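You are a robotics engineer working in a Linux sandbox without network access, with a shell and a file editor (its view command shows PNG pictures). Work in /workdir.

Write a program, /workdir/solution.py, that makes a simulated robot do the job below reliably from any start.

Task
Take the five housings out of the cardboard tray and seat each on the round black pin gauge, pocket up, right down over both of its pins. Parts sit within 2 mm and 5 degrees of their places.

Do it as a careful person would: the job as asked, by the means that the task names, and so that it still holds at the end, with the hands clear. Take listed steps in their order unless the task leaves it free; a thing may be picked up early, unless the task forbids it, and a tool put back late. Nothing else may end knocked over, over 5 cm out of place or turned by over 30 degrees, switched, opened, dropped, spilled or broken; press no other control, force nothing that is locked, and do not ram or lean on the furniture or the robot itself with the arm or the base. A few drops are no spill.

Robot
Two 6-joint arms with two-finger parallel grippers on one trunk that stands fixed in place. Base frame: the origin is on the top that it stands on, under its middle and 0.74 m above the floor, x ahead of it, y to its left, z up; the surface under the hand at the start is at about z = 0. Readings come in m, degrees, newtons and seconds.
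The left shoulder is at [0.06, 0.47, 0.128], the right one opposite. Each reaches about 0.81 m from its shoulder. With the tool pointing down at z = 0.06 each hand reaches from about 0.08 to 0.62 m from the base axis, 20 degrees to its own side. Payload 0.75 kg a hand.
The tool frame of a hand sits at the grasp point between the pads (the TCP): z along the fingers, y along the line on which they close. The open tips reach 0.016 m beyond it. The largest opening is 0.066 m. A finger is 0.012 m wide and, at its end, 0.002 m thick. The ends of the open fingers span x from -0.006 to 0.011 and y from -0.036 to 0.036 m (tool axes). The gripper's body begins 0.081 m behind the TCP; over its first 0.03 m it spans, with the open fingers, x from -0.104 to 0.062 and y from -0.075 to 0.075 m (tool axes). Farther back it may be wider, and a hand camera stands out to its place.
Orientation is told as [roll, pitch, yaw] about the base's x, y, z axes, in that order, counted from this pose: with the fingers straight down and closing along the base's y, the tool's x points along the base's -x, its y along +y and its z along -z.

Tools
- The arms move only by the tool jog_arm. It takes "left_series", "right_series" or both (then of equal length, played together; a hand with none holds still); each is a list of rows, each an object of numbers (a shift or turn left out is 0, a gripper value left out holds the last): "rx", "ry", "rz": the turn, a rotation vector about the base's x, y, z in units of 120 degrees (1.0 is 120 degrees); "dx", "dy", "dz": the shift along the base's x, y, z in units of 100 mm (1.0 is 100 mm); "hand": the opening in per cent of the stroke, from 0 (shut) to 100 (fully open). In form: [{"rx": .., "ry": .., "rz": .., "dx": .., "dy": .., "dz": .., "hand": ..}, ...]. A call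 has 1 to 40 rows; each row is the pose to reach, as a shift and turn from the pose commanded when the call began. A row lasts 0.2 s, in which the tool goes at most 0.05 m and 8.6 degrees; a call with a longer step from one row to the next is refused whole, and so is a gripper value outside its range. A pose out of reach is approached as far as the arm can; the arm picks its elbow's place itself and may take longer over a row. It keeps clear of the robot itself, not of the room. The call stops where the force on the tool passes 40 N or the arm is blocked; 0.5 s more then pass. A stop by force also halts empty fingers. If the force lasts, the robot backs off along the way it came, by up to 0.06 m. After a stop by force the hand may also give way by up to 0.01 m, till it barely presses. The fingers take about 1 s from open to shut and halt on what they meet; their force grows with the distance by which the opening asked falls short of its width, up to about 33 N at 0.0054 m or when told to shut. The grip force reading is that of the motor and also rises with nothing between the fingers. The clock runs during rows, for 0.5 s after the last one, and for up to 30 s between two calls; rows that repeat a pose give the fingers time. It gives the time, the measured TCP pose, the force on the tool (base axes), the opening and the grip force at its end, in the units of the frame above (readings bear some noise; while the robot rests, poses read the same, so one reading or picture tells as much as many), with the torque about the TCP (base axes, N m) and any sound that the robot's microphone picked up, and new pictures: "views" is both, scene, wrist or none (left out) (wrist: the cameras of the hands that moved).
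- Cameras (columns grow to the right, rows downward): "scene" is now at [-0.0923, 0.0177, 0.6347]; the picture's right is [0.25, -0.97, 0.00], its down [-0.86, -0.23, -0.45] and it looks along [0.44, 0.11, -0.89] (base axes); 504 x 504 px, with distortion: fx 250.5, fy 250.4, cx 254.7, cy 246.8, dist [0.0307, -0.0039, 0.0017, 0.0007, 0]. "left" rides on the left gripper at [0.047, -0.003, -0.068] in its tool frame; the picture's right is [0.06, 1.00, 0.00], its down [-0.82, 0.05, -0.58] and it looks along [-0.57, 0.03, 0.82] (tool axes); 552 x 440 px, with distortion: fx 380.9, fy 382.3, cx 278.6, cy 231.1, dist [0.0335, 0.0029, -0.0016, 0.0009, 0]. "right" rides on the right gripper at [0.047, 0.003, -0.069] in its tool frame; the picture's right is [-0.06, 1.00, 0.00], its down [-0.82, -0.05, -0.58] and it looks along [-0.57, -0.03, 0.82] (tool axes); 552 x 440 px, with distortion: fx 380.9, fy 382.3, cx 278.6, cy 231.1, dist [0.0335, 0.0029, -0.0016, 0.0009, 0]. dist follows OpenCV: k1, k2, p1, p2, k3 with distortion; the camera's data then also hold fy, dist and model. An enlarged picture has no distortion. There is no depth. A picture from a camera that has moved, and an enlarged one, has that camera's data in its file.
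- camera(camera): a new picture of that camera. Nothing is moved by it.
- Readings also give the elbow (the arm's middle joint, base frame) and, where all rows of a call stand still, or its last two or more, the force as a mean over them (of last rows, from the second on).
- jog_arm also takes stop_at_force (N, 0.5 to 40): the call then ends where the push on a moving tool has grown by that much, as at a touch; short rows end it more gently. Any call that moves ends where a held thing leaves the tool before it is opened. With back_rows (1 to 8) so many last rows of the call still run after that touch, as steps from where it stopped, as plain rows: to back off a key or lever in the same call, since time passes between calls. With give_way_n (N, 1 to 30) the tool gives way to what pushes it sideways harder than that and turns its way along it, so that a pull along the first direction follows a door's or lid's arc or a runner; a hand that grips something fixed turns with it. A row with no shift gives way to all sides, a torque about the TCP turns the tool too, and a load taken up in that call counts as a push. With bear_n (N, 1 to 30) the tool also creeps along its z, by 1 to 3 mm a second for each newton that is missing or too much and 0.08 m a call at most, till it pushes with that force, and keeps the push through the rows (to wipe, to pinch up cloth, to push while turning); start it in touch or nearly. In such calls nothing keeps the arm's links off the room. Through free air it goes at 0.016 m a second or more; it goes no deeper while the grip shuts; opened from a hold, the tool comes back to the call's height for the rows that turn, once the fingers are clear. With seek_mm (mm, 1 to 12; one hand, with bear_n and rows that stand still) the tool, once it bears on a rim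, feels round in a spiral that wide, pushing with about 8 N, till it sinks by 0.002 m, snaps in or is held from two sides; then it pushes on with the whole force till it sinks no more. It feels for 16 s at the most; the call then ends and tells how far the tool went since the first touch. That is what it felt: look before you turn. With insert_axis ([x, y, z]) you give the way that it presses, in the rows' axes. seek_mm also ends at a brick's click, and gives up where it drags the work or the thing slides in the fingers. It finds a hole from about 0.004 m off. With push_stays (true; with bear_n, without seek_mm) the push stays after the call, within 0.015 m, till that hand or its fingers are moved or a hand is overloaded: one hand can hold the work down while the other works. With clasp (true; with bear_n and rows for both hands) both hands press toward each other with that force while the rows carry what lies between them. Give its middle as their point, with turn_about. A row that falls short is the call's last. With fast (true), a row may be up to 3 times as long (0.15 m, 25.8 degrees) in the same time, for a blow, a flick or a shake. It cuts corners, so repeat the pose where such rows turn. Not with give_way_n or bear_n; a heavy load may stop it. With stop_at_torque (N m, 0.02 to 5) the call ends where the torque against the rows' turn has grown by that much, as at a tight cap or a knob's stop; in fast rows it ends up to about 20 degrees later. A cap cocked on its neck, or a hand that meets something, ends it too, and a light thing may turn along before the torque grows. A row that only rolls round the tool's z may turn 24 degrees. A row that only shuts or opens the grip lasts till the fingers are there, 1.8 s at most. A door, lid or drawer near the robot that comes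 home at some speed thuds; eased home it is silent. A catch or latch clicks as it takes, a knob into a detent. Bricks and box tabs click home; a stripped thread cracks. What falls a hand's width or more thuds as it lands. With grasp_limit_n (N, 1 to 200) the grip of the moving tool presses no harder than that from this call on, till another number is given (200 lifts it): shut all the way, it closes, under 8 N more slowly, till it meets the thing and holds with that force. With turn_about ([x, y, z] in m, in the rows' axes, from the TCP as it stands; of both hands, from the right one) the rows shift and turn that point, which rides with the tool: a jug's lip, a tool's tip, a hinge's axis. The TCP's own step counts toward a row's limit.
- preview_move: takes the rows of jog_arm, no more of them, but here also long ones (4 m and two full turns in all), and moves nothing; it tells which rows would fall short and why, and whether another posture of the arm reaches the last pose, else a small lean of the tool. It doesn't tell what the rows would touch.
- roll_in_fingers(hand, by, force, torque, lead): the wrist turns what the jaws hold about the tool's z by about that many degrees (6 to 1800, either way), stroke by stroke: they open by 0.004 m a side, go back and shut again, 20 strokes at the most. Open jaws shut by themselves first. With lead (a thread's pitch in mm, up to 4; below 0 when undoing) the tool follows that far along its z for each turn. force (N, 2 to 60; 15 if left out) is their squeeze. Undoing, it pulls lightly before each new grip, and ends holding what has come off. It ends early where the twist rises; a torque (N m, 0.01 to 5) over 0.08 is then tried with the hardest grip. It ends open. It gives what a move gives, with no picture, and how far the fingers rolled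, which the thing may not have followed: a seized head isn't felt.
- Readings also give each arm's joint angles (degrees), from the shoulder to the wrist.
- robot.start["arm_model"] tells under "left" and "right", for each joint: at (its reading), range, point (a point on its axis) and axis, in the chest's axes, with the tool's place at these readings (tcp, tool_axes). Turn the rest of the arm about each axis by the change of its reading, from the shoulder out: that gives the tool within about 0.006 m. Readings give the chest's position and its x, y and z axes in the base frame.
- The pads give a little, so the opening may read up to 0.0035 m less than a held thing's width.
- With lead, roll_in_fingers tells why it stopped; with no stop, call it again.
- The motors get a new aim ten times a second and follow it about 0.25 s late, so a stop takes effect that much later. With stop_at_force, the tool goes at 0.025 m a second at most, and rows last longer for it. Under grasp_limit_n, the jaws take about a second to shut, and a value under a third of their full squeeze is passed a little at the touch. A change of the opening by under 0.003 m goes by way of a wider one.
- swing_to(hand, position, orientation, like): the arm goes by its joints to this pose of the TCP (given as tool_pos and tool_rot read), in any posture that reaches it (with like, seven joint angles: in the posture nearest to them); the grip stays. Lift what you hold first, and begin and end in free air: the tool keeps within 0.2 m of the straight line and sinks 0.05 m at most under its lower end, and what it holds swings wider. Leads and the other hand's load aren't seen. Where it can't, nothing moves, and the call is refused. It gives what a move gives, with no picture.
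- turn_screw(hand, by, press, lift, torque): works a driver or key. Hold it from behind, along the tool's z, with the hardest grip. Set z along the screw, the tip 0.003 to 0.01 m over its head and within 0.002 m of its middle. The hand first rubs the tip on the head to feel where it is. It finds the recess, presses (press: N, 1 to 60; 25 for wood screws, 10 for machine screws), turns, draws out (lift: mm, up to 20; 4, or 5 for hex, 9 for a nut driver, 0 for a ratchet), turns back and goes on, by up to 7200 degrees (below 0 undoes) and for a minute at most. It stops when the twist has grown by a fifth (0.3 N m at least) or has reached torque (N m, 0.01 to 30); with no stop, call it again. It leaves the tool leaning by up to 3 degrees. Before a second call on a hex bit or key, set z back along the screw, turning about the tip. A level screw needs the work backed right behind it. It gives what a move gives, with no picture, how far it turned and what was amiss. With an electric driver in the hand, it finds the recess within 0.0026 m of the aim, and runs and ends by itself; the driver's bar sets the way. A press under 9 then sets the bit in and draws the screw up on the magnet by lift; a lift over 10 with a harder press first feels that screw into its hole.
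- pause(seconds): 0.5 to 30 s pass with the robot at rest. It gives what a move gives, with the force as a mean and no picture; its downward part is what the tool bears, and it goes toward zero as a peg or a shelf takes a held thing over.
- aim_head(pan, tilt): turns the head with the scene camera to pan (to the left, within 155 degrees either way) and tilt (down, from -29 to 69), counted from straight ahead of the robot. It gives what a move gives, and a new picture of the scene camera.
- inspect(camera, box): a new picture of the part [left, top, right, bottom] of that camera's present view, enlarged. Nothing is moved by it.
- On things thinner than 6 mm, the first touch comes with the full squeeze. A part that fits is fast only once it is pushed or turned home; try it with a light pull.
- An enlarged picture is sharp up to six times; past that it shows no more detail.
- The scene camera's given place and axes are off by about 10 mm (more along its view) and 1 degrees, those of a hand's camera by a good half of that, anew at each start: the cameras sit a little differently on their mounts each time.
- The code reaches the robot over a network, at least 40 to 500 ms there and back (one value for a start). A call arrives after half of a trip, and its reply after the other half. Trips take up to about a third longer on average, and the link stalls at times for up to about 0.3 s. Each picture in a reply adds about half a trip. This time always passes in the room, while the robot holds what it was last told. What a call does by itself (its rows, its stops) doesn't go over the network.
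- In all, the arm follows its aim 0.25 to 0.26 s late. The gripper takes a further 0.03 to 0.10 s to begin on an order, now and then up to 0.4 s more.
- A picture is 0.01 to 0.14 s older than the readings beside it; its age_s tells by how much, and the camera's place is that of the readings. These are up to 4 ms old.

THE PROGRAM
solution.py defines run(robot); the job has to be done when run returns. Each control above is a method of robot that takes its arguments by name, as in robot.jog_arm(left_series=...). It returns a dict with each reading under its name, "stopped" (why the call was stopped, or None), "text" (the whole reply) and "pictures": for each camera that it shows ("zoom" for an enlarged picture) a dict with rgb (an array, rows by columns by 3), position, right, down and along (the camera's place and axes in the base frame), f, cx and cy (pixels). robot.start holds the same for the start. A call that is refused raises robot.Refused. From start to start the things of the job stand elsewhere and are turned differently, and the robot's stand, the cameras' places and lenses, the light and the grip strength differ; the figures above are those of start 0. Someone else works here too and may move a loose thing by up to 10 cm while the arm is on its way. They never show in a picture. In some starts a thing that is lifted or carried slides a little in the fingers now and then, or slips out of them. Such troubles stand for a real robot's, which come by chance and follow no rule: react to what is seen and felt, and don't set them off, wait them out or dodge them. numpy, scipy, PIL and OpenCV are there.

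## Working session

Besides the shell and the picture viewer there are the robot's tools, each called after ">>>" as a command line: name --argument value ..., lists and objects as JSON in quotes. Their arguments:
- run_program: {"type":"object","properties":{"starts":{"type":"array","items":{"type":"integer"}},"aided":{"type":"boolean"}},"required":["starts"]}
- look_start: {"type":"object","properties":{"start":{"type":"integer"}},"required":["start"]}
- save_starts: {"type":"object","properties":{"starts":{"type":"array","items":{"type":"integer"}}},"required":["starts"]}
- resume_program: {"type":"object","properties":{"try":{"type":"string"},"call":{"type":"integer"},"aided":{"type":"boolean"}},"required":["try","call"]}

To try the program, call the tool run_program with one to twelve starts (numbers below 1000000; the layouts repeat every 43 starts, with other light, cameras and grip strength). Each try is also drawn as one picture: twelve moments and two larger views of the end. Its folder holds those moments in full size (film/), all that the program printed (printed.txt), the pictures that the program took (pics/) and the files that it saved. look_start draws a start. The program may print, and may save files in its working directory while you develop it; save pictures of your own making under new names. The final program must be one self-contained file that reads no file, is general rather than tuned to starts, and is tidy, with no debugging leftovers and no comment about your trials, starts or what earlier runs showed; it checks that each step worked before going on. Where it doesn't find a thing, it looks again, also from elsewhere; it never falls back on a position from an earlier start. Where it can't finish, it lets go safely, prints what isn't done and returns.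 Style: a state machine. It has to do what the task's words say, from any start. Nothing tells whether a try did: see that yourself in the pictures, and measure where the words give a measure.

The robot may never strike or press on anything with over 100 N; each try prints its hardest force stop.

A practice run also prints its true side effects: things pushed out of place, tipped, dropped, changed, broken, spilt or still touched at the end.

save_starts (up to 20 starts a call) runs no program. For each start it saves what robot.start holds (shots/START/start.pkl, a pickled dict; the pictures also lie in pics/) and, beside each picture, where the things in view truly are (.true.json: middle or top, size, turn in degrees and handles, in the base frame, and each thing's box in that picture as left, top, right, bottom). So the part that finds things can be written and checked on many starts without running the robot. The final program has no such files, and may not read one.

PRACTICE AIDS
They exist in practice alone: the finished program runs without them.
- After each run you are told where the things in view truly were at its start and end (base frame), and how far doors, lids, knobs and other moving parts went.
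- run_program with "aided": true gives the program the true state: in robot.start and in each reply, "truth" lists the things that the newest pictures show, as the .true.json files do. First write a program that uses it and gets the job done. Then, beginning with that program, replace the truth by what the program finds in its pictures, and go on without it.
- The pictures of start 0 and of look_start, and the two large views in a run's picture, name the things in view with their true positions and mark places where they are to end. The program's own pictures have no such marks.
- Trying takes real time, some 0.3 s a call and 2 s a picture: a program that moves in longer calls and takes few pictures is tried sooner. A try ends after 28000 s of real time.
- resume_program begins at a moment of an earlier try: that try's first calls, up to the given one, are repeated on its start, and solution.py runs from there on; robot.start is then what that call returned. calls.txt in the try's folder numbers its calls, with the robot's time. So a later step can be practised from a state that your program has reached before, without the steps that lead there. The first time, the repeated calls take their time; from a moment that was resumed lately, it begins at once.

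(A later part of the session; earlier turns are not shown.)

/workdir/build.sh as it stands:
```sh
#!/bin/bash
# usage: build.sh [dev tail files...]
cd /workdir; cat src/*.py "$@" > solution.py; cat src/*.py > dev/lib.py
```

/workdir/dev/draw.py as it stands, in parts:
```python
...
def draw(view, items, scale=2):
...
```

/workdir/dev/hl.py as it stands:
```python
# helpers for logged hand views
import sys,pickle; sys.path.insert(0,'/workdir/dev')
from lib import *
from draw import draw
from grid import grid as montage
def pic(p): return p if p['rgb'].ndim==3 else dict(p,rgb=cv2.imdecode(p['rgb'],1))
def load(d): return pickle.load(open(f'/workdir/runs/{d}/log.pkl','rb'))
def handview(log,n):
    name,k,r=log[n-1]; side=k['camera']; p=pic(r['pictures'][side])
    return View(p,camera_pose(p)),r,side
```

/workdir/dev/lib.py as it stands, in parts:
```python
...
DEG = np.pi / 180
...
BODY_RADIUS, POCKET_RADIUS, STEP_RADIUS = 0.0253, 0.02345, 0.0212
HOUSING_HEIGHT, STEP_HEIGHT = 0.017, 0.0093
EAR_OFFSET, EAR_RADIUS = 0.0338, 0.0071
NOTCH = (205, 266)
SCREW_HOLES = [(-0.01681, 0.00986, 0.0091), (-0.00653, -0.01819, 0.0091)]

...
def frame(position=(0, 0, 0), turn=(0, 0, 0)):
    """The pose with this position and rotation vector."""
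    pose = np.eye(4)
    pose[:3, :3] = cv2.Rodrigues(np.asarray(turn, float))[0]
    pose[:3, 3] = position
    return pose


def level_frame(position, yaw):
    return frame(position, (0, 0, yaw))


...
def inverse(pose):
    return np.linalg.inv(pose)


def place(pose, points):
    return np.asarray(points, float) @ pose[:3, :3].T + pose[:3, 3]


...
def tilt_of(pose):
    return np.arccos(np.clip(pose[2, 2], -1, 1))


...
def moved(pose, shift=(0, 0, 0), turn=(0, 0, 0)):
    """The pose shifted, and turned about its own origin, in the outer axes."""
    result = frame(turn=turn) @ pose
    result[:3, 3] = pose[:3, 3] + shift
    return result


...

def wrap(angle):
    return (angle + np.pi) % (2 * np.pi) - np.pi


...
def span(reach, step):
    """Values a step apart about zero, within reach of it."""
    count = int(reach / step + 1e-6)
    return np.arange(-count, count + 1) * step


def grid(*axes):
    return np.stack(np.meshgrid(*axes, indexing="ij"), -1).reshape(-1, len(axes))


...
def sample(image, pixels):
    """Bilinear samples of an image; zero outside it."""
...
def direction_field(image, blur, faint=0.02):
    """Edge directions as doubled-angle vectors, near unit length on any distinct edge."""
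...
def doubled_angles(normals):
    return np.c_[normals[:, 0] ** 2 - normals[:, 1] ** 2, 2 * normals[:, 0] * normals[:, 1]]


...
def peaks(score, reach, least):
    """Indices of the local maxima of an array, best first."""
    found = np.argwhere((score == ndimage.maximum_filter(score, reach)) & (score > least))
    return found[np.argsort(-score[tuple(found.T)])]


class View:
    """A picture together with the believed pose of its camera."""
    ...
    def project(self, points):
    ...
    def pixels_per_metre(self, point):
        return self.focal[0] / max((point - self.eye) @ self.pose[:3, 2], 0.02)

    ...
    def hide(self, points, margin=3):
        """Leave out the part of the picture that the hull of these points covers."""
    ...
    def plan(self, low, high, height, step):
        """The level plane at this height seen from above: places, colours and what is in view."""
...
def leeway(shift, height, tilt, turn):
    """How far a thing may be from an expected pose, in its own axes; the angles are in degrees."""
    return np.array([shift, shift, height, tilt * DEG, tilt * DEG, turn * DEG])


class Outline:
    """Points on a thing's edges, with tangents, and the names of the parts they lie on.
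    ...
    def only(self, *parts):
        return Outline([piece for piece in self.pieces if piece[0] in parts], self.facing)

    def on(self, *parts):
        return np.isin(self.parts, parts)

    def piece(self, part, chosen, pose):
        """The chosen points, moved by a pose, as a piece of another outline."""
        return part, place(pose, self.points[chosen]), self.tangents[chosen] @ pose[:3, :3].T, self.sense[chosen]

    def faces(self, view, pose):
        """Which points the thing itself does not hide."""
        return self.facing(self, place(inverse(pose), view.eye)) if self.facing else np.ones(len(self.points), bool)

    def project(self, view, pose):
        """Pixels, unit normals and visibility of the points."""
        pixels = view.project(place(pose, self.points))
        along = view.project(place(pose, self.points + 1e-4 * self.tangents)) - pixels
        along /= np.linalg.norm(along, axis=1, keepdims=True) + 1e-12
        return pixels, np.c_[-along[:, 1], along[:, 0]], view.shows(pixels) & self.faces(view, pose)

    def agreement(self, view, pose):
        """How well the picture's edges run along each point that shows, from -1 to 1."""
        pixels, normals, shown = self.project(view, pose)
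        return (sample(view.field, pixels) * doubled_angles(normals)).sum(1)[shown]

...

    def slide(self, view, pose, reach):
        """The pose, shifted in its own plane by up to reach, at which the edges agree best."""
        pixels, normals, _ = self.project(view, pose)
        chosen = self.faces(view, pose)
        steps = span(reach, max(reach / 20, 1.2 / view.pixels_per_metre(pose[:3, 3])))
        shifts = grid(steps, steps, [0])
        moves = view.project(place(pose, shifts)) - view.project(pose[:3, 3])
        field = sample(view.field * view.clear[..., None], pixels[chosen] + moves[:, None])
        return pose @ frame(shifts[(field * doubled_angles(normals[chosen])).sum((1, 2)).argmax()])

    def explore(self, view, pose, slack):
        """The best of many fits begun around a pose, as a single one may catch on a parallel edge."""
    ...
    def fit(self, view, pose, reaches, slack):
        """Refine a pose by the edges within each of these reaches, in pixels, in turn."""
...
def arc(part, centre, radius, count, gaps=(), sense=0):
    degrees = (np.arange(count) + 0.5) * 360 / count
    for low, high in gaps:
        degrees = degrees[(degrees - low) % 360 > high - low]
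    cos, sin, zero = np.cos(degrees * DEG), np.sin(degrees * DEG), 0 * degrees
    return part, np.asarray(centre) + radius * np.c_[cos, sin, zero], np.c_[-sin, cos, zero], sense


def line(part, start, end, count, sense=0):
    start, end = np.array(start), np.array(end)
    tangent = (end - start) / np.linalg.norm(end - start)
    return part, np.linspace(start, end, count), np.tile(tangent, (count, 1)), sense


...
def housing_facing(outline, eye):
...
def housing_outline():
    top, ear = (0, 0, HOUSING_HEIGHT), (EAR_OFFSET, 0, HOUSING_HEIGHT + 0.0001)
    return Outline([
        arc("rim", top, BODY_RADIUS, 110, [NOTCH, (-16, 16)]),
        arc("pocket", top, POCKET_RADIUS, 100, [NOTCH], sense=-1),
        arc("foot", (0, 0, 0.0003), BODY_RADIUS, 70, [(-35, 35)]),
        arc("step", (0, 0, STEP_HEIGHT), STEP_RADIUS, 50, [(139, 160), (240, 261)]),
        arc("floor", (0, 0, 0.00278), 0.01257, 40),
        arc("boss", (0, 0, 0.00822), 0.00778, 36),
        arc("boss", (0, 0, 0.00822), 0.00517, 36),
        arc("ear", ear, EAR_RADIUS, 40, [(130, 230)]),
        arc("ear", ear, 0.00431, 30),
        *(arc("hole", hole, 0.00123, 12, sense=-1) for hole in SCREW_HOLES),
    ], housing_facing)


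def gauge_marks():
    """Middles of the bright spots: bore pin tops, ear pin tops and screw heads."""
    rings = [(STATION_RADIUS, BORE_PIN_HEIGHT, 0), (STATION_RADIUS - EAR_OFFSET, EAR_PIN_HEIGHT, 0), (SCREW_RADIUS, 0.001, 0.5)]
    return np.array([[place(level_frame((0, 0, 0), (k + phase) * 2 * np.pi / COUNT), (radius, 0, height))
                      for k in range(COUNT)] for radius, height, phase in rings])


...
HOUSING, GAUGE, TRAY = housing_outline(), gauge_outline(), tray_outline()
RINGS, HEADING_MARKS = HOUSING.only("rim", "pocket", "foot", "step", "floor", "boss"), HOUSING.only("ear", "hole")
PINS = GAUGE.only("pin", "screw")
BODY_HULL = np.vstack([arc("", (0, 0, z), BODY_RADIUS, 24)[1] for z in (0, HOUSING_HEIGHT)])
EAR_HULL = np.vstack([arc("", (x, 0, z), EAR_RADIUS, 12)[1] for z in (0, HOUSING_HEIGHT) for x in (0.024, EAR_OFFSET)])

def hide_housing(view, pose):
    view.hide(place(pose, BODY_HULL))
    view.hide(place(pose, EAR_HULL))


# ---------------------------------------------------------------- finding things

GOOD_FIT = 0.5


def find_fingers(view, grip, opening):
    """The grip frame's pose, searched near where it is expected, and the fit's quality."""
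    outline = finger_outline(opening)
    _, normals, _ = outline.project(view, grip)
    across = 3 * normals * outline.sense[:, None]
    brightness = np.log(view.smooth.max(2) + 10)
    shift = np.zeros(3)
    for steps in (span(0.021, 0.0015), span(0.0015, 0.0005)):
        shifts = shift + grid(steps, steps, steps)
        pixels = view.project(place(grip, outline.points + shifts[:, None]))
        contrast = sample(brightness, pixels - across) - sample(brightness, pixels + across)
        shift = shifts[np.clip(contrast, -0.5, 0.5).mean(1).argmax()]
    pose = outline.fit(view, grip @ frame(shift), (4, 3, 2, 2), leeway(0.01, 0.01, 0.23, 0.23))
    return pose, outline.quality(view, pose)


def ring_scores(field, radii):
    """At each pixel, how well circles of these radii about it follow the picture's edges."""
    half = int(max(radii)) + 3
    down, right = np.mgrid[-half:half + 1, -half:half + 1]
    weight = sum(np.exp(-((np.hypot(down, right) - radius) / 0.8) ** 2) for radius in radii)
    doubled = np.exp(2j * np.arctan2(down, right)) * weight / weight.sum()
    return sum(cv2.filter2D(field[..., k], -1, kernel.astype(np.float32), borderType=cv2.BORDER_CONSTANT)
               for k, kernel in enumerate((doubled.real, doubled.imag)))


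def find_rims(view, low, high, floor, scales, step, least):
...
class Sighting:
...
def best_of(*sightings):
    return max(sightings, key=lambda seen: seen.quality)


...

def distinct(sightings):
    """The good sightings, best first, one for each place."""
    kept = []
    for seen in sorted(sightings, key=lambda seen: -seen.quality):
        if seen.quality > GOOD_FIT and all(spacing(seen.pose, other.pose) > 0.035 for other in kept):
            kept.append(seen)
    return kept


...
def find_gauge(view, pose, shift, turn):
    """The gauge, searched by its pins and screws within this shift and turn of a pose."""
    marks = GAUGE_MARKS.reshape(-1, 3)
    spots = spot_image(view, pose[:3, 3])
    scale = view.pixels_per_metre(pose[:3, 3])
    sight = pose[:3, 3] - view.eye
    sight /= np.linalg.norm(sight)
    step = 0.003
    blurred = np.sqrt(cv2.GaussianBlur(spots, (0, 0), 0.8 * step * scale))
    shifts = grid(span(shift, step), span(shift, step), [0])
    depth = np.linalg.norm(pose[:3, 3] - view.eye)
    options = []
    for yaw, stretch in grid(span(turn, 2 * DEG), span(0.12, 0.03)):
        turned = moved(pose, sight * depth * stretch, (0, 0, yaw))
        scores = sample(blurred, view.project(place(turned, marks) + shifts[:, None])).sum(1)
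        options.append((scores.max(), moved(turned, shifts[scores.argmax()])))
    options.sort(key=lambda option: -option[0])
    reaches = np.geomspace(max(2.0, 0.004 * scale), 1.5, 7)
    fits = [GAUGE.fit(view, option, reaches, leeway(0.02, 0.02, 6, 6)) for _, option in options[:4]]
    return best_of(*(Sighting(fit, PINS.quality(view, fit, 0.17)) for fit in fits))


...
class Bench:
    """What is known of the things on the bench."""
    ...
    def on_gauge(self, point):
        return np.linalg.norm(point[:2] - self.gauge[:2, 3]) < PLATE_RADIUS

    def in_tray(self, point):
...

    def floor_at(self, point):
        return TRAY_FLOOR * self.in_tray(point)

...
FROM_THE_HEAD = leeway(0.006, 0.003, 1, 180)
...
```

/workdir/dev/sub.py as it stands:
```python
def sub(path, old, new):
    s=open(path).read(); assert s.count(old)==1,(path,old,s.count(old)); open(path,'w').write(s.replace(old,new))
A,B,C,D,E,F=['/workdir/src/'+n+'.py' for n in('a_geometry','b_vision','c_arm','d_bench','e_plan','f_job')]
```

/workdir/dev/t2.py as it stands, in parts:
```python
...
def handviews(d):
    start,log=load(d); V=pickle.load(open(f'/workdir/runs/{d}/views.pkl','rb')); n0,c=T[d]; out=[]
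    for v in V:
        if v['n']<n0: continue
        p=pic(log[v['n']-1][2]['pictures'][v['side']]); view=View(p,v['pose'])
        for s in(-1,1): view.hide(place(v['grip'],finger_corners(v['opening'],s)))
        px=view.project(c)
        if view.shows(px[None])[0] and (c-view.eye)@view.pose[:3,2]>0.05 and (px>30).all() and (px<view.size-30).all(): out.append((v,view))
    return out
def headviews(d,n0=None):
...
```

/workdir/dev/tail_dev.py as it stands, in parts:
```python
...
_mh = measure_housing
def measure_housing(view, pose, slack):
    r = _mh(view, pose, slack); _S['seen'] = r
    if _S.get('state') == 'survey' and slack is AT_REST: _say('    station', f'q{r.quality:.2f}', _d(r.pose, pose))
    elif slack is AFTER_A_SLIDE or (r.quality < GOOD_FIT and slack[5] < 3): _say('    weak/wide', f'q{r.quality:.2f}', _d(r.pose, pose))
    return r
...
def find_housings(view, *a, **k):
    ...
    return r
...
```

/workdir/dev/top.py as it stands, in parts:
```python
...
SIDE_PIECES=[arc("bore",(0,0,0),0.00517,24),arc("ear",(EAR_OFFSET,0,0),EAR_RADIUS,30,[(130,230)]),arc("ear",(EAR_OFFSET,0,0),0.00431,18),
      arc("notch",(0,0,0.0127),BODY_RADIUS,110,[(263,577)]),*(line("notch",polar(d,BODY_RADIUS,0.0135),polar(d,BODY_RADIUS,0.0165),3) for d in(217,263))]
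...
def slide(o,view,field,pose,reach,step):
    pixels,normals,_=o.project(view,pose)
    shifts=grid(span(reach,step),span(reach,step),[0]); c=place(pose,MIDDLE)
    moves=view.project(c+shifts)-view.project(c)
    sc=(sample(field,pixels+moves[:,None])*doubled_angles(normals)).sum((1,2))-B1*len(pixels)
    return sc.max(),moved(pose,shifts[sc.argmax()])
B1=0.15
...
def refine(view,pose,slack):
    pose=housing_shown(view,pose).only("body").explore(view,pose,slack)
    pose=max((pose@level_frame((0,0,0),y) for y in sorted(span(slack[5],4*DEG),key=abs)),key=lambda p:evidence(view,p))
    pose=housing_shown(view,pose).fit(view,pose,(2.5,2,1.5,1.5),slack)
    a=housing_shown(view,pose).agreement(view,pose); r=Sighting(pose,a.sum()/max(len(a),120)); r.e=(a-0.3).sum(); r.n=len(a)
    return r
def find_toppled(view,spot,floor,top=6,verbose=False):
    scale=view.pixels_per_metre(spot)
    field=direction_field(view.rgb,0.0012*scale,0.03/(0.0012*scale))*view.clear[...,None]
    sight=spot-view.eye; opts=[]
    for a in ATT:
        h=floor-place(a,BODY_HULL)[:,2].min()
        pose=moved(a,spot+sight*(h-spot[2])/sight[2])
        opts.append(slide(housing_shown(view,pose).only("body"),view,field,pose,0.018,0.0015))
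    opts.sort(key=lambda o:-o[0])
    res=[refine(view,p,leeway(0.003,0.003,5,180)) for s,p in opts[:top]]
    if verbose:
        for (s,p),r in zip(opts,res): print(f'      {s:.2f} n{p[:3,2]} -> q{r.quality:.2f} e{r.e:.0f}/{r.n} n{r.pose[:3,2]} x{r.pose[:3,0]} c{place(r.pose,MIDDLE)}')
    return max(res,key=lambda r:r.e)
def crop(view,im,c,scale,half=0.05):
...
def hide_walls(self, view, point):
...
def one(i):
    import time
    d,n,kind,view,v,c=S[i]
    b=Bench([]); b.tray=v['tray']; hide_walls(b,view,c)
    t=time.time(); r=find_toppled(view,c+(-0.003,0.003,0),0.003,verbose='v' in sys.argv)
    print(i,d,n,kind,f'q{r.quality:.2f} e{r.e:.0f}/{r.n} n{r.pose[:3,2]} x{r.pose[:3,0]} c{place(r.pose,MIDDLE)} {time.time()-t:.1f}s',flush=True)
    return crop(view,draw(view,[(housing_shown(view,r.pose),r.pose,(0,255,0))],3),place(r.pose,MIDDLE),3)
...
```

```bash
cd /workdir/dev && python3 - <<'EOF'
from sub import sub
T='/workdir/dev/top.py'
sub(T,"-B1*len(pixels)","/(len(pixels)+50)")
sub(T,"direction_field(view.rgb,0.0012*scale,0.03/(0.0012*scale))*","view.field*")
sub(T,"r=Sighting(pose,a.sum()/max(len(a),120))","r=Sighting(pose,a.sum()/(len(a)+30))")
sub(T,"key=lambda r:r.e)","key=lambda r:r.quality)")
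sub(T,"top=6","top=8")
sub(T,"c+(-0.003,0.003,0)","c+((0,-0.01,0) if d.endswith('53') else (-0.006,0.003,0))")
EOF
OMP_NUM_THREADS=1 OPENBLAS_NUM_THREADS=1 python3 top.py | sort -n
```

```text
0 017_start53 238 hand q0.69 e86/168 n[ 0.954 -0.298  0.002] x[ 0.252  0.804 -0.538] c[0.221 0.085 0.028] 11.1s
1 017_start53 242 hand q0.62 e60/128 n[ 0.954 -0.299  0.006] x[ 0.254  0.799 -0.545] c[0.223 0.088 0.028] 10.7s
2 017_start53 245 hand q0.63 e60/121 n[ 0.951 -0.308  0.019] x[ 0.268  0.794 -0.545] c[0.223 0.086 0.028] 9.6s
3 017_start53 247 hand q0.57 e61/163 n[-0.954  0.299 -0.005] x[ 0.25   0.788 -0.563] c[0.223 0.084 0.029] 9.7s
4 017_start53 250 hand q0.59 e46/98 n[-0.953  0.302 -0.007] x[-0.214 -0.661  0.719] c[0.225 0.093 0.028] 9.9s
5 017_start53 475 hand q0.60 e49/106 n[0.756 0.142 0.639] x[ 0.333 -0.924 -0.188] c[0.208 0.094 0.027] 9.8s
6 017_start53 709 hand q0.59 e51/116 n[ 0.952 -0.305 -0.005] x[ 0.302  0.945 -0.126] c[0.224 0.083 0.029] 9.9s
7 017_start53 218 head q0.67 e74/144 n[ 0.957 -0.289  0.014] x[ 0.25   0.803 -0.542] c[0.225 0.085 0.026] 9.7s
8 017_start53 522 head q0.67 e77/156 n[ 0.954 -0.298  0.008] x[ 0.255  0.802 -0.54 ] c[0.23  0.085 0.026] 9.8s
9 017_start65 308 hand q0.61 e55/119 n[-0.313  0.95   0.003] x[ 0.798  0.264 -0.542] c[ 0.234 -0.025  0.026] 9.8s
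10 017_start65 310 hand q0.52 e30/65 n[-0.323  0.946  0.018] x[ 0.793  0.282 -0.54 ] c[ 0.235 -0.025  0.027] 10.0s
11 017_start65 314 hand q0.66 e114/262 n[-0.318  0.948  0.002] x[ 0.796  0.268 -0.543] c[ 0.243 -0.022  0.029] 10.2s
12 017_start65 341 hand q0.65 e61/118 n[-0.314  0.949 -0.008] x[ 0.804  0.262 -0.534] c[ 0.242 -0.026  0.03 ] 10.3s
13 017_start65 372 hand q0.70 e174/377 n[-0.206  0.87   0.447] x[ 0.782  0.421 -0.459] c[ 0.247 -0.038  0.029] 10.5s
14 017_start65 375 hand q0.67 e113/250 n[-0.209  0.875  0.436] x[ 0.775  0.421 -0.471] c[ 0.238 -0.035  0.028] 10.2s
15 017_start65 401 hand q0.70 e140/301 n[-0.205  0.884  0.42 ] x[ 0.788  0.404 -0.465] c[ 0.252 -0.044  0.029] 10.7s
16 017_start65 427 hand q0.63 e81/185 n[-0.23   0.879  0.417] x[ 0.793  0.418 -0.443] c[ 0.254 -0.043  0.027] 10.2s
17 017_start65 453 hand q0.73 e132/258 n[-0.224  0.886  0.405] x[ 0.79   0.409 -0.458] c[ 0.252 -0.042  0.029] 10.3s
18 017_start65 479 hand q0.63 e88/209 n[-0.208  0.881  0.425] x[ 0.795  0.405 -0.452] c[ 0.254 -0.043  0.03 ] 10.5s
19 017_start65 505 hand q0.69 e136/292 n[-0.201  0.888  0.414] x[ 0.793  0.396 -0.463] c[ 0.252 -0.044  0.029] 10.7s
20 017_start65 531 hand q0.64 e92/215 n[-0.207  0.882  0.423] x[ 0.792  0.405 -0.456] c[ 0.253 -0.043  0.03 ] 10.2s
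21 017_start65 609 hand q0.68 e131/289 n[-0.206  0.883  0.422] x[ 0.789  0.405 -0.461] c[ 0.251 -0.044  0.029] 10.3s
22 017_start65 687 hand q0.69 e134/293 n[-0.2    0.885  0.421] x[ 0.789  0.4   -0.466] c[ 0.252 -0.043  0.029] 10.6s
23 017_start65 713 hand q0.69 e131/280 n[-0.215  0.875  0.434] x[ 0.788  0.418 -0.452] c[ 0.253 -0.041  0.03 ] 11.3s
24 017_start65 739 hand q0.69 e103/208 n[-0.222  0.881  0.417] x[ 0.787  0.415 -0.456] c[ 0.253 -0.042  0.029] 10.9s
25 017_start65 791 hand q0.69 e116/246 n[-0.213  0.883  0.418] x[ 0.79   0.408 -0.458] c[ 0.253 -0.042  0.029] 10.9s
26 017_start65 843 hand q0.51 e41/118 n[ 0.218 -0.882 -0.419] x[ 0.787  0.413 -0.459] c[ 0.253 -0.042  0.028] 9.9s
27 017_start65 895 hand q0.69 e91/181 n[-0.215  0.881  0.422] x[ 0.789  0.411 -0.457] c[ 0.253 -0.042  0.029] 10.2s
28 017_start65 288 head q0.62 e67/149 n[-0.31   0.951 -0.012] x[ 0.631  0.196 -0.75 ] c[ 0.239 -0.024  0.029] 9.4s
```

View /workdir/view/a.png

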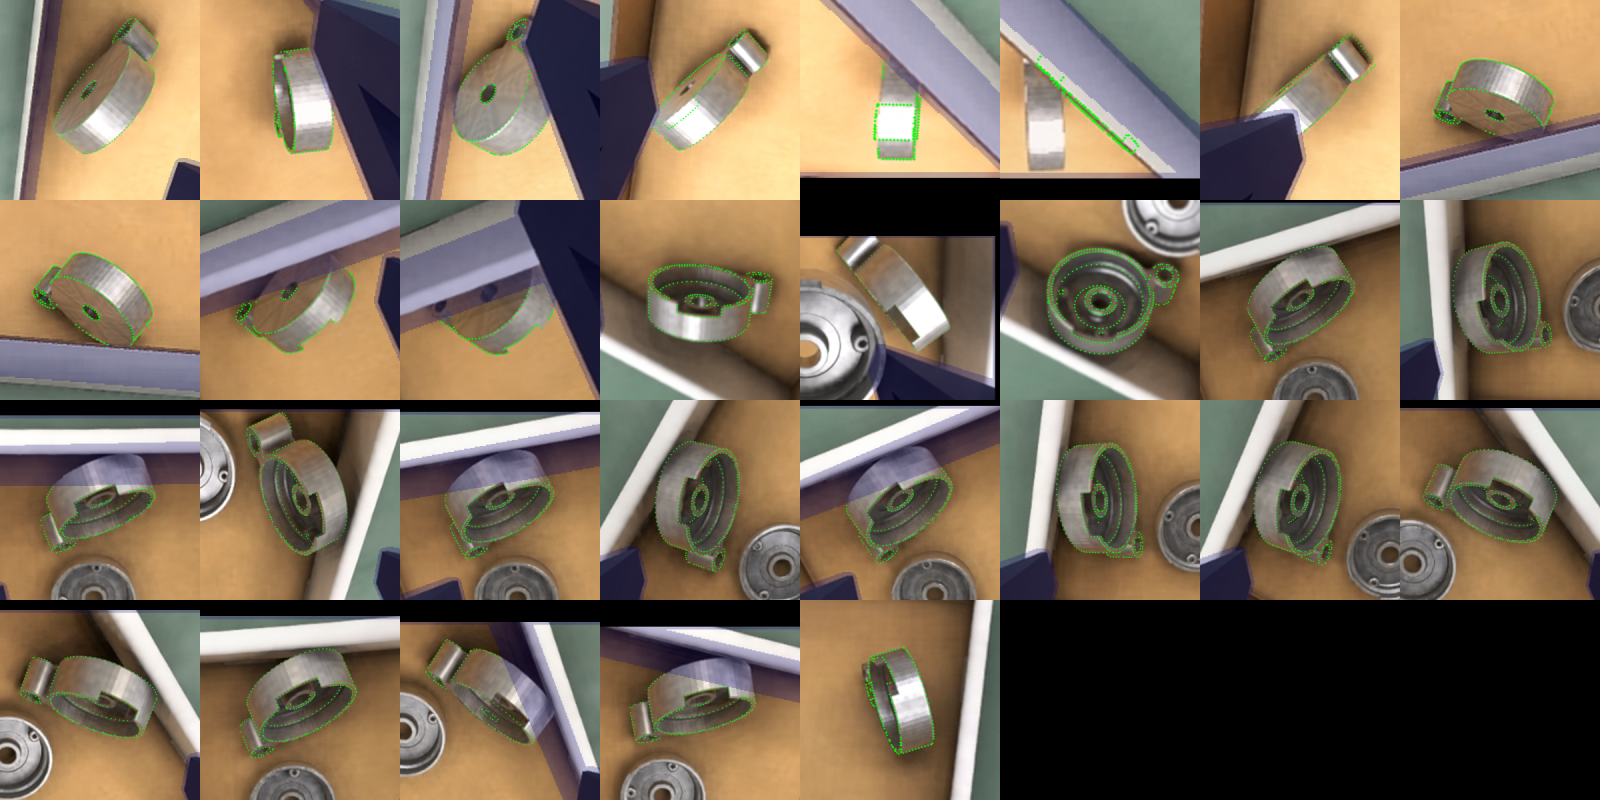

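```bash
cd /workdir/dev && python3 - <<'EOF'
from sub import *
sub(A,'''NOTCH = (205, 266)
''','''NOTCH, NOTCH_HEIGHT = (217, 263), 0.0127
MIDDLE = np.array([0, 0, HOUSING_HEIGHT / 2])
''')
sub(B,'''    top, ear = (0, 0, HOUSING_HEIGHT), (EAR_OFFSET, 0, HOUSING_HEIGHT + 0.0001)
    return Outline([
        arc("rim", top, BODY_RADIUS, 110, [NOTCH, (-16, 16)]),
        arc("pocket", top, POCKET_RADIUS, 100, [NOTCH], sense=-1),
''','''    """The edges that show from above."""
    top, ear = (0, 0, HOUSING_HEIGHT), (EAR_OFFSET, 0, HOUSING_HEIGHT + 0.0001)
    gap = (NOTCH[0] - 12, NOTCH[1] + 3)
    return Outline([
        arc("rim", top, BODY_RADIUS, 110, [gap, (-16, 16)]),
        arc("pocket", top, POCKET_RADIUS, 100, [gap], sense=-1),
''')
sub(B,'''def gauge_marks():''','''def side_pieces():
    """The housing's further edges, which show from the side or from behind."""
    ear = (EAR_OFFSET, 0, 0)
    corners = BODY_RADIUS * np.c_[np.cos(np.radians(NOTCH)), np.sin(np.radians(NOTCH))]
    return [arc("bore", (0, 0, 0), 0.00517, 24), arc("ear", ear, EAR_RADIUS, 30, [(130, 230)]), arc("ear", ear, 0.00431, 18),
            arc("notch", (0, 0, NOTCH_HEIGHT), BODY_RADIUS, 110, [(NOTCH[1], NOTCH[0] + 360)]),
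            *(line("notch", (*corner, 0.0135), (*corner, 0.0165), 3) for corner in corners)]


def gauge_marks():''')
sub(B,'''PINS = GAUGE.only("pin", "screw")
''','''SIDE_PIECES = side_pieces()
PINS = GAUGE.only("pin", "screw")
''')
sub(B,'''def hide_housing(view, pose):
    view.hide(place(pose, BODY_HULL))
    view.hide(place(pose, EAR_HULL))
''','''def hide_housing(view, pose):
    view.hide(place(pose, BODY_HULL))
    view.hide(place(pose, EAR_HULL))


def lowest(pose):
    """The height of a housing's lowest point."""
    return place(pose, np.vstack([BODY_HULL, EAR_HULL]))[:, 2].min()


def flanks(part, eye, middle, radius):
    """The two lines at which the housing's body or ear turns away from an eye."""
    x, y = eye[:2] - middle
    angles = np.arctan2(y, x) + np.arccos(min(radius / np.hypot(x, y), 1)) * np.array([-1, 1])
    return [line(part, (*foot, 0.002), (*foot, 0.015), 9) for foot in middle + radius * np.c_[np.cos(angles), np.sin(angles)]]


def behind(points, eye, middle, radius):
    """Which points the housing's body or ear hides from an eye."""
    sight, offset = eye - points, points[:, :2] - middle
    first, last = np.sort(np.clip((np.array([0.0005, HOUSING_HEIGHT - 0.0005]) - points[:, 2:]) / sight[:, 2:], 0, 1)).T
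    nearest = np.clip(-(offset * sight[:, :2]).sum(1) / (sight[:, :2] ** 2).sum(1), first, last)
    return (last > first) & (np.linalg.norm(offset + nearest[:, None] * sight[:, :2], axis=1) < radius - 0.00003)


def housing_shown(view, pose):
    """The edges that a housing shows in a view from any side, evenly spread in the picture."""
    eye, body, ear = place(inverse(pose), view.eye), ((0, 0), BODY_RADIUS), ((EAR_OFFSET, 0), EAR_RADIUS)
    whole = Outline(HOUSING.pieces + SIDE_PIECES + flanks("flank", eye, *body) + flanks("ear", eye, *ear))
    shown = np.where(whole.on("step", "floor", "boss", "hole"), housing_facing(whole, eye) & (eye[2] > HOUSING_HEIGHT),
                     ~behind(whole.points, eye, *body) & ~behind(whole.points, eye, *ear))
    cells = np.round(view.project(place(pose, whole.points)) / (0.0015 * view.pixels_per_metre(pose[:3, 3]))) @ (1, 1e4)
    chosen = np.flatnonzero(shown)[np.unique(cells[shown], return_index=True)[1]]
    marks = whole.on("ear", "hole", "notch")[chosen]
    return Outline([whole.piece("body", chosen[~marks], np.eye(4)), whole.piece("mark", chosen[marks], np.eye(4))])
''')
sub(B,'''    def slide(self, view, pose, reach):
        """The pose, shifted in its own plane by up to reach, at which the edges agree best."""
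        pixels, normals, _ = self.project(view, pose)
        chosen = self.faces(view, pose)
        steps = span(reach, max(reach / 20, 1.2 / view.pixels_per_metre(pose[:3, 3])))
        shifts = grid(steps, steps, [0])
        moves = view.project(place(pose, shifts)) - view.project(pose[:3, 3])
        field = sample(view.field * view.clear[..., None], pixels[chosen] + moves[:, None])
        return pose @ frame(shifts[(field * doubled_angles(normals[chosen])).sum((1, 2)).argmax()])
''','''    def slide(self, view, pose, reach, count=20):
        """The pose, shifted level by up to reach in so many steps, at which the edges agree best."""
        pixels, normals, _ = self.project(view, pose)
        chosen = self.faces(view, pose)
        steps = span(reach, max(reach / count, 1.2 / view.pixels_per_metre(pose[:3, 3])))
        shifts = grid(steps, steps, [0])
        moves = view.project(pose[:3, 3] + shifts) - view.project(pose[:3, 3])
        field = sample(cv2.copyTo(view.field, np.uint8(view.clear)), pixels[chosen] + moves[:, None])
        return moved(pose, shifts[(field.reshape(len(shifts), -1) @ doubled_angles(normals[chosen]).ravel()).argmax()])
''')
sub(B,'''def measure_housing(view, pose, slack):
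    """Fit a housing that is within this leeway of a pose."""
    pose = RINGS''','''def support(values):
    """Mean agreement, drawn toward a poor one where there are few points."""
    return (values.sum() + 6) / (len(values) + 30)


def measure_from_aside(view, pose, slack):
    """Fit a housing that does not turn its pocket to the camera."""
    body = housing_shown(view, pose).only("body")
    pose = body.explore(view, body.slide(view, pose, slack[0]), slack)
    turned = [pose @ level_frame((0, 0, 0), yaw) for yaw in sorted(span(slack[5], 4 * DEG), key=abs)]
    pose = max(turned, key=lambda option: (housing_shown(view, option).agreement(view, option) - 0.3).sum())
    pose = housing_shown(view, pose).fit(view, pose, (2.5, 2, 1.5, 1.5), slack)
    return Sighting(pose, support(housing_shown(view, pose).agreement(view, pose)))


def measure_housing(view, pose, slack):
    """Fit a housing that is within this leeway of a pose."""
    eye = place(inverse(pose), view.eye)
    if eye[2] < 0.55 * np.linalg.norm(eye):
        return measure_from_aside(view, pose, slack)
    pose = RINGS''')
sub(B,'''def distinct(sightings):''','''def find_busy_places(view, low, high):
    """Places, best first, where edges of all directions crowd together as they do on a housing."""
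    points, image, seen = view.plan(low, high, BODY_RADIUS, 0.001)
    field = direction_field(image, 0.8, 0.03) * ndimage.binary_erosion(seen, iterations=2)[..., None]
    means = cv2.GaussianBlur(np.dstack([field, np.linalg.norm(field, axis=2)]), (0, 0), 15, borderType=cv2.BORDER_CONSTANT)
    return [points[row, column] for row, column in peaks(means[..., 2] - np.linalg.norm(means[..., :2], axis=2), 31, 0.06)]


def find_toppled(view, spot, floor):
    """The housing, lying any way on a floor, that best explains the picture about a place."""
    options, sight, count = [], spot - view.eye, 400
    for k in np.arange(count) + 0.5:
        pose = level_frame((0, 0, 0), 2.4 * k) @ frame(turn=(0, np.arccos(1 - 2 * k / count), 0)) @ frame(-MIDDLE)
        pose = moved(pose, spot + sight * (floor - place(pose, BODY_HULL)[:, 2].min() - spot[2]) / sight[2])
        body = housing_shown(view, pose).only("body")
        pose = body.slide(view, pose, 0.021, 14)
        options.append(Sighting(pose, body.agreement(view, pose).sum() / (len(body.points) + 50)))
    options.sort(key=lambda seen: -seen.quality)
    slack = leeway(0.003, 0.003, 5, 180)
    best = best_of(*(measure_housing(view, seen.pose, slack) for seen in options[:8]))
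    return best_of(best, measure_housing(view, best.pose @ frame(2 * MIDDLE, (np.pi, 0, 0)), slack))


def distinct(sightings):''')
EOF
cd .. && ./build.sh dev/tail_dev.py && cd dev && cat > t5.py <<'EOF'
from hl import *
from top import crop
import time
S=pickle.load(open('edge.pkl','rb'))
def one(i):
    d,n,kind,view,v,c=S[i]
    b=Bench([]); b.tray=v['tray']; b.hide_walls(view)
    for p in v['loose']: 
        if p[2,3]<0.005 and np.linalg.norm(p[:3,3]-c)>0.04 and kind=='head': hide_housing(view,p)
    t=time.time(); P=find_busy_places(view,c[:2]-0.1,c[:2]+0.1)
    k=int(np.argmin([np.linalg.norm(p-c) for p in P])) if P else -1
    spot=P[k] if P and np.linalg.norm(P[k]-c)<0.04 else c
    r=find_toppled(view,spot,0.003)
    print(i,d[-2:],n,kind,f'cand {k}/{len(P)} off{((spot-place(r.pose,MIDDLE))*1e3).round()[:2]}{"" if spot is not c else " NONE"} q{r.quality:.2f} n{r.pose[:3,2]} x{r.pose[:3,0]} {time.time()-t:.1f}s',flush=True)
    return crop(view,draw(view,[(housing_shown(view,r.pose),r.pose,(0,255,0))],3),place(r.pose,MIDDLE),3)
if __name__=='__main__':
    import multiprocessing as mp
    cv2.setNumThreads(1)
    with mp.Pool(2) as P: ims=P.map(one,range(len(S)),1)
    montage(ims,8,200,'/workdir/view/a.png')
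EOF
OMP_NUM_THREADS=1 OPENBLAS_NUM_THREADS=1 python3 t5.py | sort -n
```

```text
0 53 238 hand cand 0/2 off[ 4. 25.] q0.72 n[ 0.955 -0.297  0.001] x[ 0.251  0.806 -0.537] 14.1s
1 53 242 hand cand 1/4 off[ 4. 18.] q0.65 n[ 0.954 -0.299  0.001] x[ 0.29   0.924 -0.248] 13.2s
2 53 245 hand cand 0/2 off[  7. -22.] q0.71 n[ 0.951 -0.31   0.014] x[0.259 0.819 0.511] 11.4s
3 53 247 hand cand 0/2 off[-0. 24.] q0.52 n[ 0.974 -0.206  0.097] x[ 0.183  0.456 -0.871] 11.9s
4 53 250 hand cand 1/2 off[4. 5.] q0.64 n[-0.941  0.333 -0.055] x[-0.269 -0.641  0.719] 12.8s
5 53 475 hand cand 0/3 off[1. 3.] q0.61 n[ 0.937 -0.348  0.046] x[0.337 0.929 0.151] 12.6s
6 53 709 hand cand 0/1 off[ 3. 21.] q0.64 n[ 0.959 -0.283 -0.026] x[-0.121 -0.323 -0.939] 12.7s
7 53 218 head cand 0/1 off[8. 8.] q0.71 n[ 0.957 -0.289  0.011] x[ 0.248  0.803 -0.542] 12.5s
8 53 522 head cand 0/2 off[9. 9.] q0.70 n[ 0.954 -0.3    0.007] x[ 0.257  0.803 -0.538] 12.5s
9 65 308 hand cand 0/4 off[ 5. 14.] q0.65 n[-0.31   0.951  0.004] x[ 0.798  0.263 -0.542] 12.6s
10 65 310 hand cand 0/3 off[-5. 22.] q0.43 n[0.866 0.263 0.424] x[ 0.192  0.609 -0.769] 12.3s
11 65 314 hand cand 0/4 off[18.  1.] q0.65 n[-0.314  0.949  0.001] x[ 0.796  0.264 -0.544] 12.2s
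12 65 341 hand cand 0/1 off[  6. -11.] NONE q0.54 n[-0.365  0.921 -0.139] x[0.91  0.384 0.153] 11.4s
13 65 372 hand cand 1/5 off[17. 17.] q0.70 n[0.028 0.485 0.874] x[ 0.704  0.611 -0.362] 11.6s
14 65 375 hand cand 1/2 off[25.  9.] q0.68 n[-0.207  0.875  0.438] x[ 0.775  0.42  -0.472] 12.2s
15 65 401 hand cand 0/5 off[ -4. -12.] q0.87 n[-0.02   0.029  0.999] x[-0.26   0.965 -0.034] 11.1s
16 65 427 hand cand 0/3 off[0. 5.] NONE q0.66 n[-0.231  0.88   0.416] x[ 0.79   0.419 -0.447] 12.1s
17 65 453 hand cand 1/4 off[ -3. -16.] q0.90 n[-0.058 -0.     0.998] x[-0.255  0.967 -0.015] 11.2s
18 65 479 hand cand 2/4 off[26. 12.] q0.66 n[-0.208  0.882  0.423] x[ 0.793  0.405 -0.456] 12.5s
19 65 505 hand cand 2/4 off[23. 15.] q0.75 n[-0.198  0.888  0.416] x[ 0.793  0.394 -0.464] 12.1s
20 65 531 hand cand 0/3 off[ -5. -13.] q0.85 n[-0.042  0.025  0.999] x[-0.259  0.965 -0.035] 11.6s
21 65 609 hand cand 0/2 off[ -8. -15.] q0.85 n[-0.014  0.023  1.   ] x[-0.262  0.965 -0.026] 11.2s
22 65 687 hand cand 0/2 off[2. 5.] NONE q0.75 n[-0.2    0.886  0.419] x[ 0.791  0.398 -0.465] 11.8s
23 65 713 hand cand 2/5 off[27. 18.] q0.66 n[-0.236  0.882  0.407] x[ 0.788  0.419 -0.451] 12.8s
24 65 739 hand cand 2/5 off[21. 19.] q0.70 n[-0.226  0.878  0.421] x[ 0.792  0.417 -0.446] 12.1s
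25 65 791 hand cand 1/4 off[24. 14.] q0.70 n[-0.202  0.882  0.425] x[ 0.738  0.423 -0.526] 11.8s
26 65 843 hand cand 0/3 off[1. 5.] NONE q0.66 n[-0.219  0.88   0.422] x[ 0.788  0.415 -0.455] 11.7s
27 65 895 hand cand 1/3 off[22. 17.] q0.70 n[-0.226  0.879  0.419] x[ 0.792  0.416 -0.447] 11.7s
28 65 288 head cand 0/3 off[-18.  -4.] q0.66 n[-0.314  0.949 -0.006] x[ 0.792  0.259 -0.552] 11.0s
```

```bash
cd /workdir/dev && python3 - <<'EOF'
from sub import *
sub(B,'''    options, sight, count = [], spot - view.eye, 400
    for k in np.arange(count) + 0.5:
        pose = level_frame((0, 0, 0), 2.4 * k) @ frame(turn=(0, np.arccos(1 - 2 * k / count), 0)) @ frame(-MIDDLE)
        pose = moved(pose, spot + sight * (floor - place(pose, BODY_HULL)[:, 2].min() - spot[2]) / sight[2])
        body = housing_shown(view, pose).only("body")
        pose = body.slide(view, pose, 0.021, 14)
''','''    options, sight, count = [], unit(spot - view.eye), 400
    for k in np.arange(count) + 0.5:
        pose = level_frame((0, 0, 0), 2.4 * k) @ frame(turn=(0, np.arccos(1 - 2 * k / count), 0)) @ frame(-MIDDLE)
        pose = moved(pose, spot + sight * (floor - place(pose, BODY_HULL)[:, 2].min() - spot[2]) / sight[2])
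        body = housing_shown(view, pose).only("body")
        pose = body.slide(view, pose, 0.033, 22)
        pose = moved(pose, turn=np.cross(sight, unit(place(pose, MIDDLE) - view.eye)))
''')
sub(B,'''    sight = pose[:3, 3] - view.eye
    sight /= np.linalg.norm(sight)
''','''    sight = unit(pose[:3, 3] - view.eye)
''')
sub(A,'''def wrap(angle):''','''def unit(vector):
    return vector / np.linalg.norm(vector)


def wrap(angle):''')
EOF
cd .. && ./build.sh dev/tail_dev.py && cd dev && python3 - <<'EOF'
from sub import sub
sub('t5.py',"""        if p[2,3]<0.005 and np.linalg.norm(p[:3,3]-c)>0.04 and kind=='head': hide_housing(view,p)""","""        if abs(p[2,3]-0.003)<0.001 and tilt_of(p)<1e-3 and np.linalg.norm(p[:3,3]-c)>0.04: hide_housing(view,measure_housing(view,p,leeway(0.015,0.005,3,5)).pose)""")
EOF
OMP_NUM_THREADS=1 OPENBLAS_NUM_THREADS=1 python3 t5.py | sort -n
```

```text
0 53 238 hand cand 0/2 off[ 4. 25.] q0.72 n[ 0.955 -0.297  0.001] x[ 0.251  0.805 -0.537] 18.0s
1 53 242 hand cand 1/5 off[ 4. 18.] q0.66 n[ 0.953 -0.302  0.002] x[ 0.253  0.798 -0.548] 16.2s
2 53 245 hand cand 0/2 off[  7. -22.] q0.71 n[ 0.954 -0.301  0.012] x[0.252 0.819 0.516] 14.8s
3 53 247 hand cand 0/2 off[ 5. 27.] q0.54 n[ 0.955 -0.285 -0.088] x[ 0.273  0.954 -0.125] 16.5s
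4 53 250 hand cand 1/2 off[5. 5.] q0.66 n[-0.954  0.298 -0.011] x[-0.215 -0.66   0.72 ] 15.7s
5 53 475 hand cand 0/2 off[32. -1.] q0.66 n[0.752 0.143 0.643] x[-0.37   0.899  0.233] 16.1s
6 53 709 hand cand 0/1 off[-2. 15.] q0.62 n[-0.978  0.183 -0.103] x[0.082 0.783 0.616] 14.4s
7 53 218 head cand 0/1 off[8. 8.] q0.70 n[ 0.957 -0.289  0.016] x[ 0.251  0.802 -0.542] 15.3s
8 53 522 head cand 0/2 off[9. 9.] q0.70 n[ 0.954 -0.299  0.007] x[ 0.256  0.804 -0.537] 17.4s
9 65 308 hand cand 0/4 off[ 5. 14.] q0.66 n[-0.312  0.95   0.004] x[ 0.798  0.264 -0.542] 17.5s
10 65 310 hand cand 0/3 off[13. 12.] q0.37 n[ 0.377 -0.352 -0.857] x[-0.677  0.527 -0.514] 18.2s
11 65 314 hand cand 0/4 off[18.  1.] q0.67 n[-0.336  0.942 -0.016] x[ 0.792  0.273 -0.546] 16.8s
12 65 341 hand cand 0/1 off[  9. -13.] NONE q0.60 n[-0.321  0.947 -0.006] x[ 0.87   0.293 -0.397] 18.5s
13 65 372 hand cand 0/6 off[ 8. 10.] q0.71 n[0.025 0.675 0.738] x[ 0.725  0.496 -0.478] 15.6s
14 65 375 hand cand 0/3 off[21.  5.] q0.69 n[-0.195  0.875  0.444] x[ 0.722  0.434 -0.538] 16.5s
15 65 401 hand cand 0/6 off[21.  9.] q0.76 n[-0.205  0.883  0.422] x[ 0.789  0.404 -0.462] 15.6s
16 65 427 hand cand 0/5 off[19.  9.] q0.67 n[-0.231  0.879  0.418] x[ 0.792  0.419 -0.445] 15.8s
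17 65 453 hand cand 0/4 off[19.  9.] q0.72 n[-0.222  0.888  0.402] x[ 0.791  0.405 -0.459] 16.7s
18 65 479 hand cand 0/3 off[23.  9.] q0.70 n[-0.201  0.881  0.429] x[ 0.734  0.425 -0.53 ] 15.8s
19 65 505 hand cand 0/4 off[20. 11.] q0.75 n[-0.198  0.888  0.415] x[ 0.793  0.394 -0.465] 15.9s
20 65 531 hand cand 0/5 off[24.  7.] q0.72 n[-0.204  0.88   0.43 ] x[ 0.794  0.405 -0.453] 16.1s
21 65 609 hand cand 0/3 off[19.  8.] q0.71 n[-0.202  0.882  0.427] x[ 0.79   0.404 -0.462] 15.9s
22 65 687 hand cand 0/4 off[21.  7.] q0.75 n[-0.2    0.886  0.418] x[ 0.791  0.398 -0.465] 15.1s
23 65 713 hand cand 0/3 off[20.  9.] q0.72 n[-0.208  0.877  0.433] x[ 0.796  0.409 -0.446] 16.1s
24 65 739 hand cand 0/4 off[13.  8.] q0.70 n[-0.227  0.879  0.42 ] x[ 0.79   0.418 -0.449] 15.8s
25 65 791 hand cand 0/5 off[20.  9.] q0.72 n[-0.203  0.882  0.426] x[ 0.76   0.416 -0.499] 15.1s
26 65 843 hand cand 0/5 off[10.  8.] q0.67 n[-0.219  0.88   0.422] x[ 0.787  0.415 -0.457] 16.0s
27 65 895 hand cand 0/3 off[15.  8.] q0.72 n[-0.21   0.881  0.423] x[ 0.791  0.408 -0.456] 15.5s
28 65 288 head cand 0/3 off[-18.  -4.] q0.66 n[-0.31   0.951 -0.012] x[ 0.631  0.197 -0.75 ] 13.9s
```

```bash
cd /workdir/dev && python3 - <<'EOF'
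from sub import *
sub(B,'''    """Fit a housing that does not turn its pocket to the camera."""
    body = housing_shown(view, pose).only("body")
    pose = body.explore(view, body.slide(view, pose, slack[0]), slack)
    turned = [pose @ level_frame((0, 0, 0), yaw) for yaw in sorted(span(slack[5], 4 * DEG), key=abs)]
    pose = max(turned, key=lambda option: (housing_shown(view, option).agreement(view, option) - 0.3).sum())
''','''    """Fit a housing that does not turn its pocket to the camera. A hidden ear is taken to rest on the floor."""
    def score(option):
        unrest = abs(place(option, EAR_HULL)[:, 2].min() - place(option, BODY_HULL)[:, 2].min())
        return (housing_shown(view, option).agreement(view, option) - 0.3).sum() - 200 * unrest

    body = housing_shown(view, pose).only("body")
    pose = body.explore(view, body.slide(view, pose, slack[0]), slack)
    pose = max((pose @ level_frame((0, 0, 0), yaw) for yaw in sorted(span(slack[5], 4 * DEG), key=abs)), key=score)
''')
EOF
cd .. && ./build.sh dev/tail_dev.py && cd dev && cat > t6.py <<'EOF'
from t2 import *
from top import crop
def one(d):
    V=pickle.load(open(f'/workdir/runs/{d}/views.pkl','rb')); v=[x for x in V if x['tray'] is not None][0]
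    b=Bench([]); b.tray=v['tray']; b.gauge=v['gauge']; out=[]; done=[]
    H=headviews(d); rng=np.random.default_rng(1); H=[H[i] for i in rng.permutation(len(H))[:14]]
    for n,p,pose in H:
        view=View(pic(p),pose); s=view.pose[:3,2]; c=view.eye-s*view.eye[2]/s[2]
        ray=view.pose[:3,:3]@np.r_[(view.size/2-view.centre)/view.focal,1]; c=view.eye-ray*view.eye[2]/ray[2]
        b.hide_walls(view)
        for h in find_housings(view,c[:2]-0.16,c[:2]+0.16,0,[1,1.03],FROM_THE_HEAD): hide_housing(view,h.pose)
        for spot in find_busy_places(view,c[:2]-0.13,c[:2]+0.13)[:2]:
            if any(np.linalg.norm(spot-q)<0.04 for q in done) or len(done)>=5: continue
            done.append(spot); r=find_toppled(view,spot,b.floor_at(spot))
            print(d,n,spot,f'q{r.quality:.2f} tilt{tilt_of(r.pose)/DEG:.0f} tray{b.in_tray(spot)} gauge{b.on_gauge(spot)}',flush=True)
            out.append((r.quality,crop(view,draw(view,[(housing_shown(view,r.pose),r.pose,(0,255,0))],3),place(r.pose,MIDDLE),3,0.07)))
    return out
if __name__=='__main__':
    import multiprocessing as mp
    cv2.setNumThreads(1)
    with mp.Pool(2) as P: R=sum(P.map(one,['016_start45','016_start49','016_start55','016_start84','017_start56','017_start58','017_start62','017_start67'],1),[])
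    R.sort(key=lambda r:-r[0]); ims=[cv2.putText(im,f'{q:.2f}',(5,25),0,0.9,(0,0,255),2) for q,im in R[:16]]
    montage(ims,8,200,'/workdir/view/a.png')
EOF
OMP_NUM_THREADS=1 OPENBLAS_NUM_THREADS=1 python3 t6.py | awk '{print}' | sort -t q -k2 -r | head -20
```

```text
017_start56 128 [ 0.374 -0.043  0.025] q0.64 tilt103 trayTrue gaugeFalse
017_start56 128 [ 0.219 -0.071  0.025] q0.62 tilt77 trayTrue gaugeFalse
016_start49 24 [0.405 0.002 0.025] q0.62 tilt130 trayTrue gaugeFalse
016_start45 217 [0.134 0.043 0.025] q0.62 tilt105 trayFalse gaugeFalse
017_start58 50 [0.357 0.4   0.025] q0.60 tilt127 trayTrue gaugeFalse
017_start67 100 [ 0.182 -0.078  0.025] q0.60 tilt109 trayTrue gaugeFalse
016_start55 157 [ 0.406 -0.049  0.025] q0.58 tilt126 trayTrue gaugeFalse
017_start62 71 [ 0.389 -0.018  0.025] q0.58 tilt125 trayTrue gaugeFalse
017_start67 100 [ 0.337 -0.079  0.025] q0.58 tilt123 trayTrue gaugeFalse
016_start45 15 [0.386 0.427 0.025] q0.58 tilt120 trayTrue gaugeFalse
016_start84 50 [0.335 0.31  0.025] q0.57 tilt117 trayTrue gaugeFalse
016_start84 50 [0.175 0.326 0.025] q0.57 tilt109 trayTrue gaugeFalse
016_start45 217 [0.022 0.004 0.025] q0.56 tilt86 trayFalse gaugeFalse
017_start58 50 [0.197 0.373 0.025] q0.55 tilt118 trayTrue gaugeFalse
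016_start49 56 [0.032 0.027 0.025] q0.54 tilt75 trayFalse gaugeFalse
016_start49 56 [ 0.032 -0.014  0.025] q0.53 tilt91 trayFalse gaugeFalse
017_start62 71 [0.268 0.028 0.025] q0.53 tilt113 trayTrue gaugeFalse
016_start84 51 [ 0.293 -0.083  0.025] q0.52 tilt121 trayTrue gaugeFalse
016_start84 51 [ 0.155 -0.054  0.025] q0.52 tilt109 trayTrue gaugeFalse
017_start62 216 [ 0.042 -0.021  0.025] q0.50 tilt75 trayFalse gaugeFalse
```

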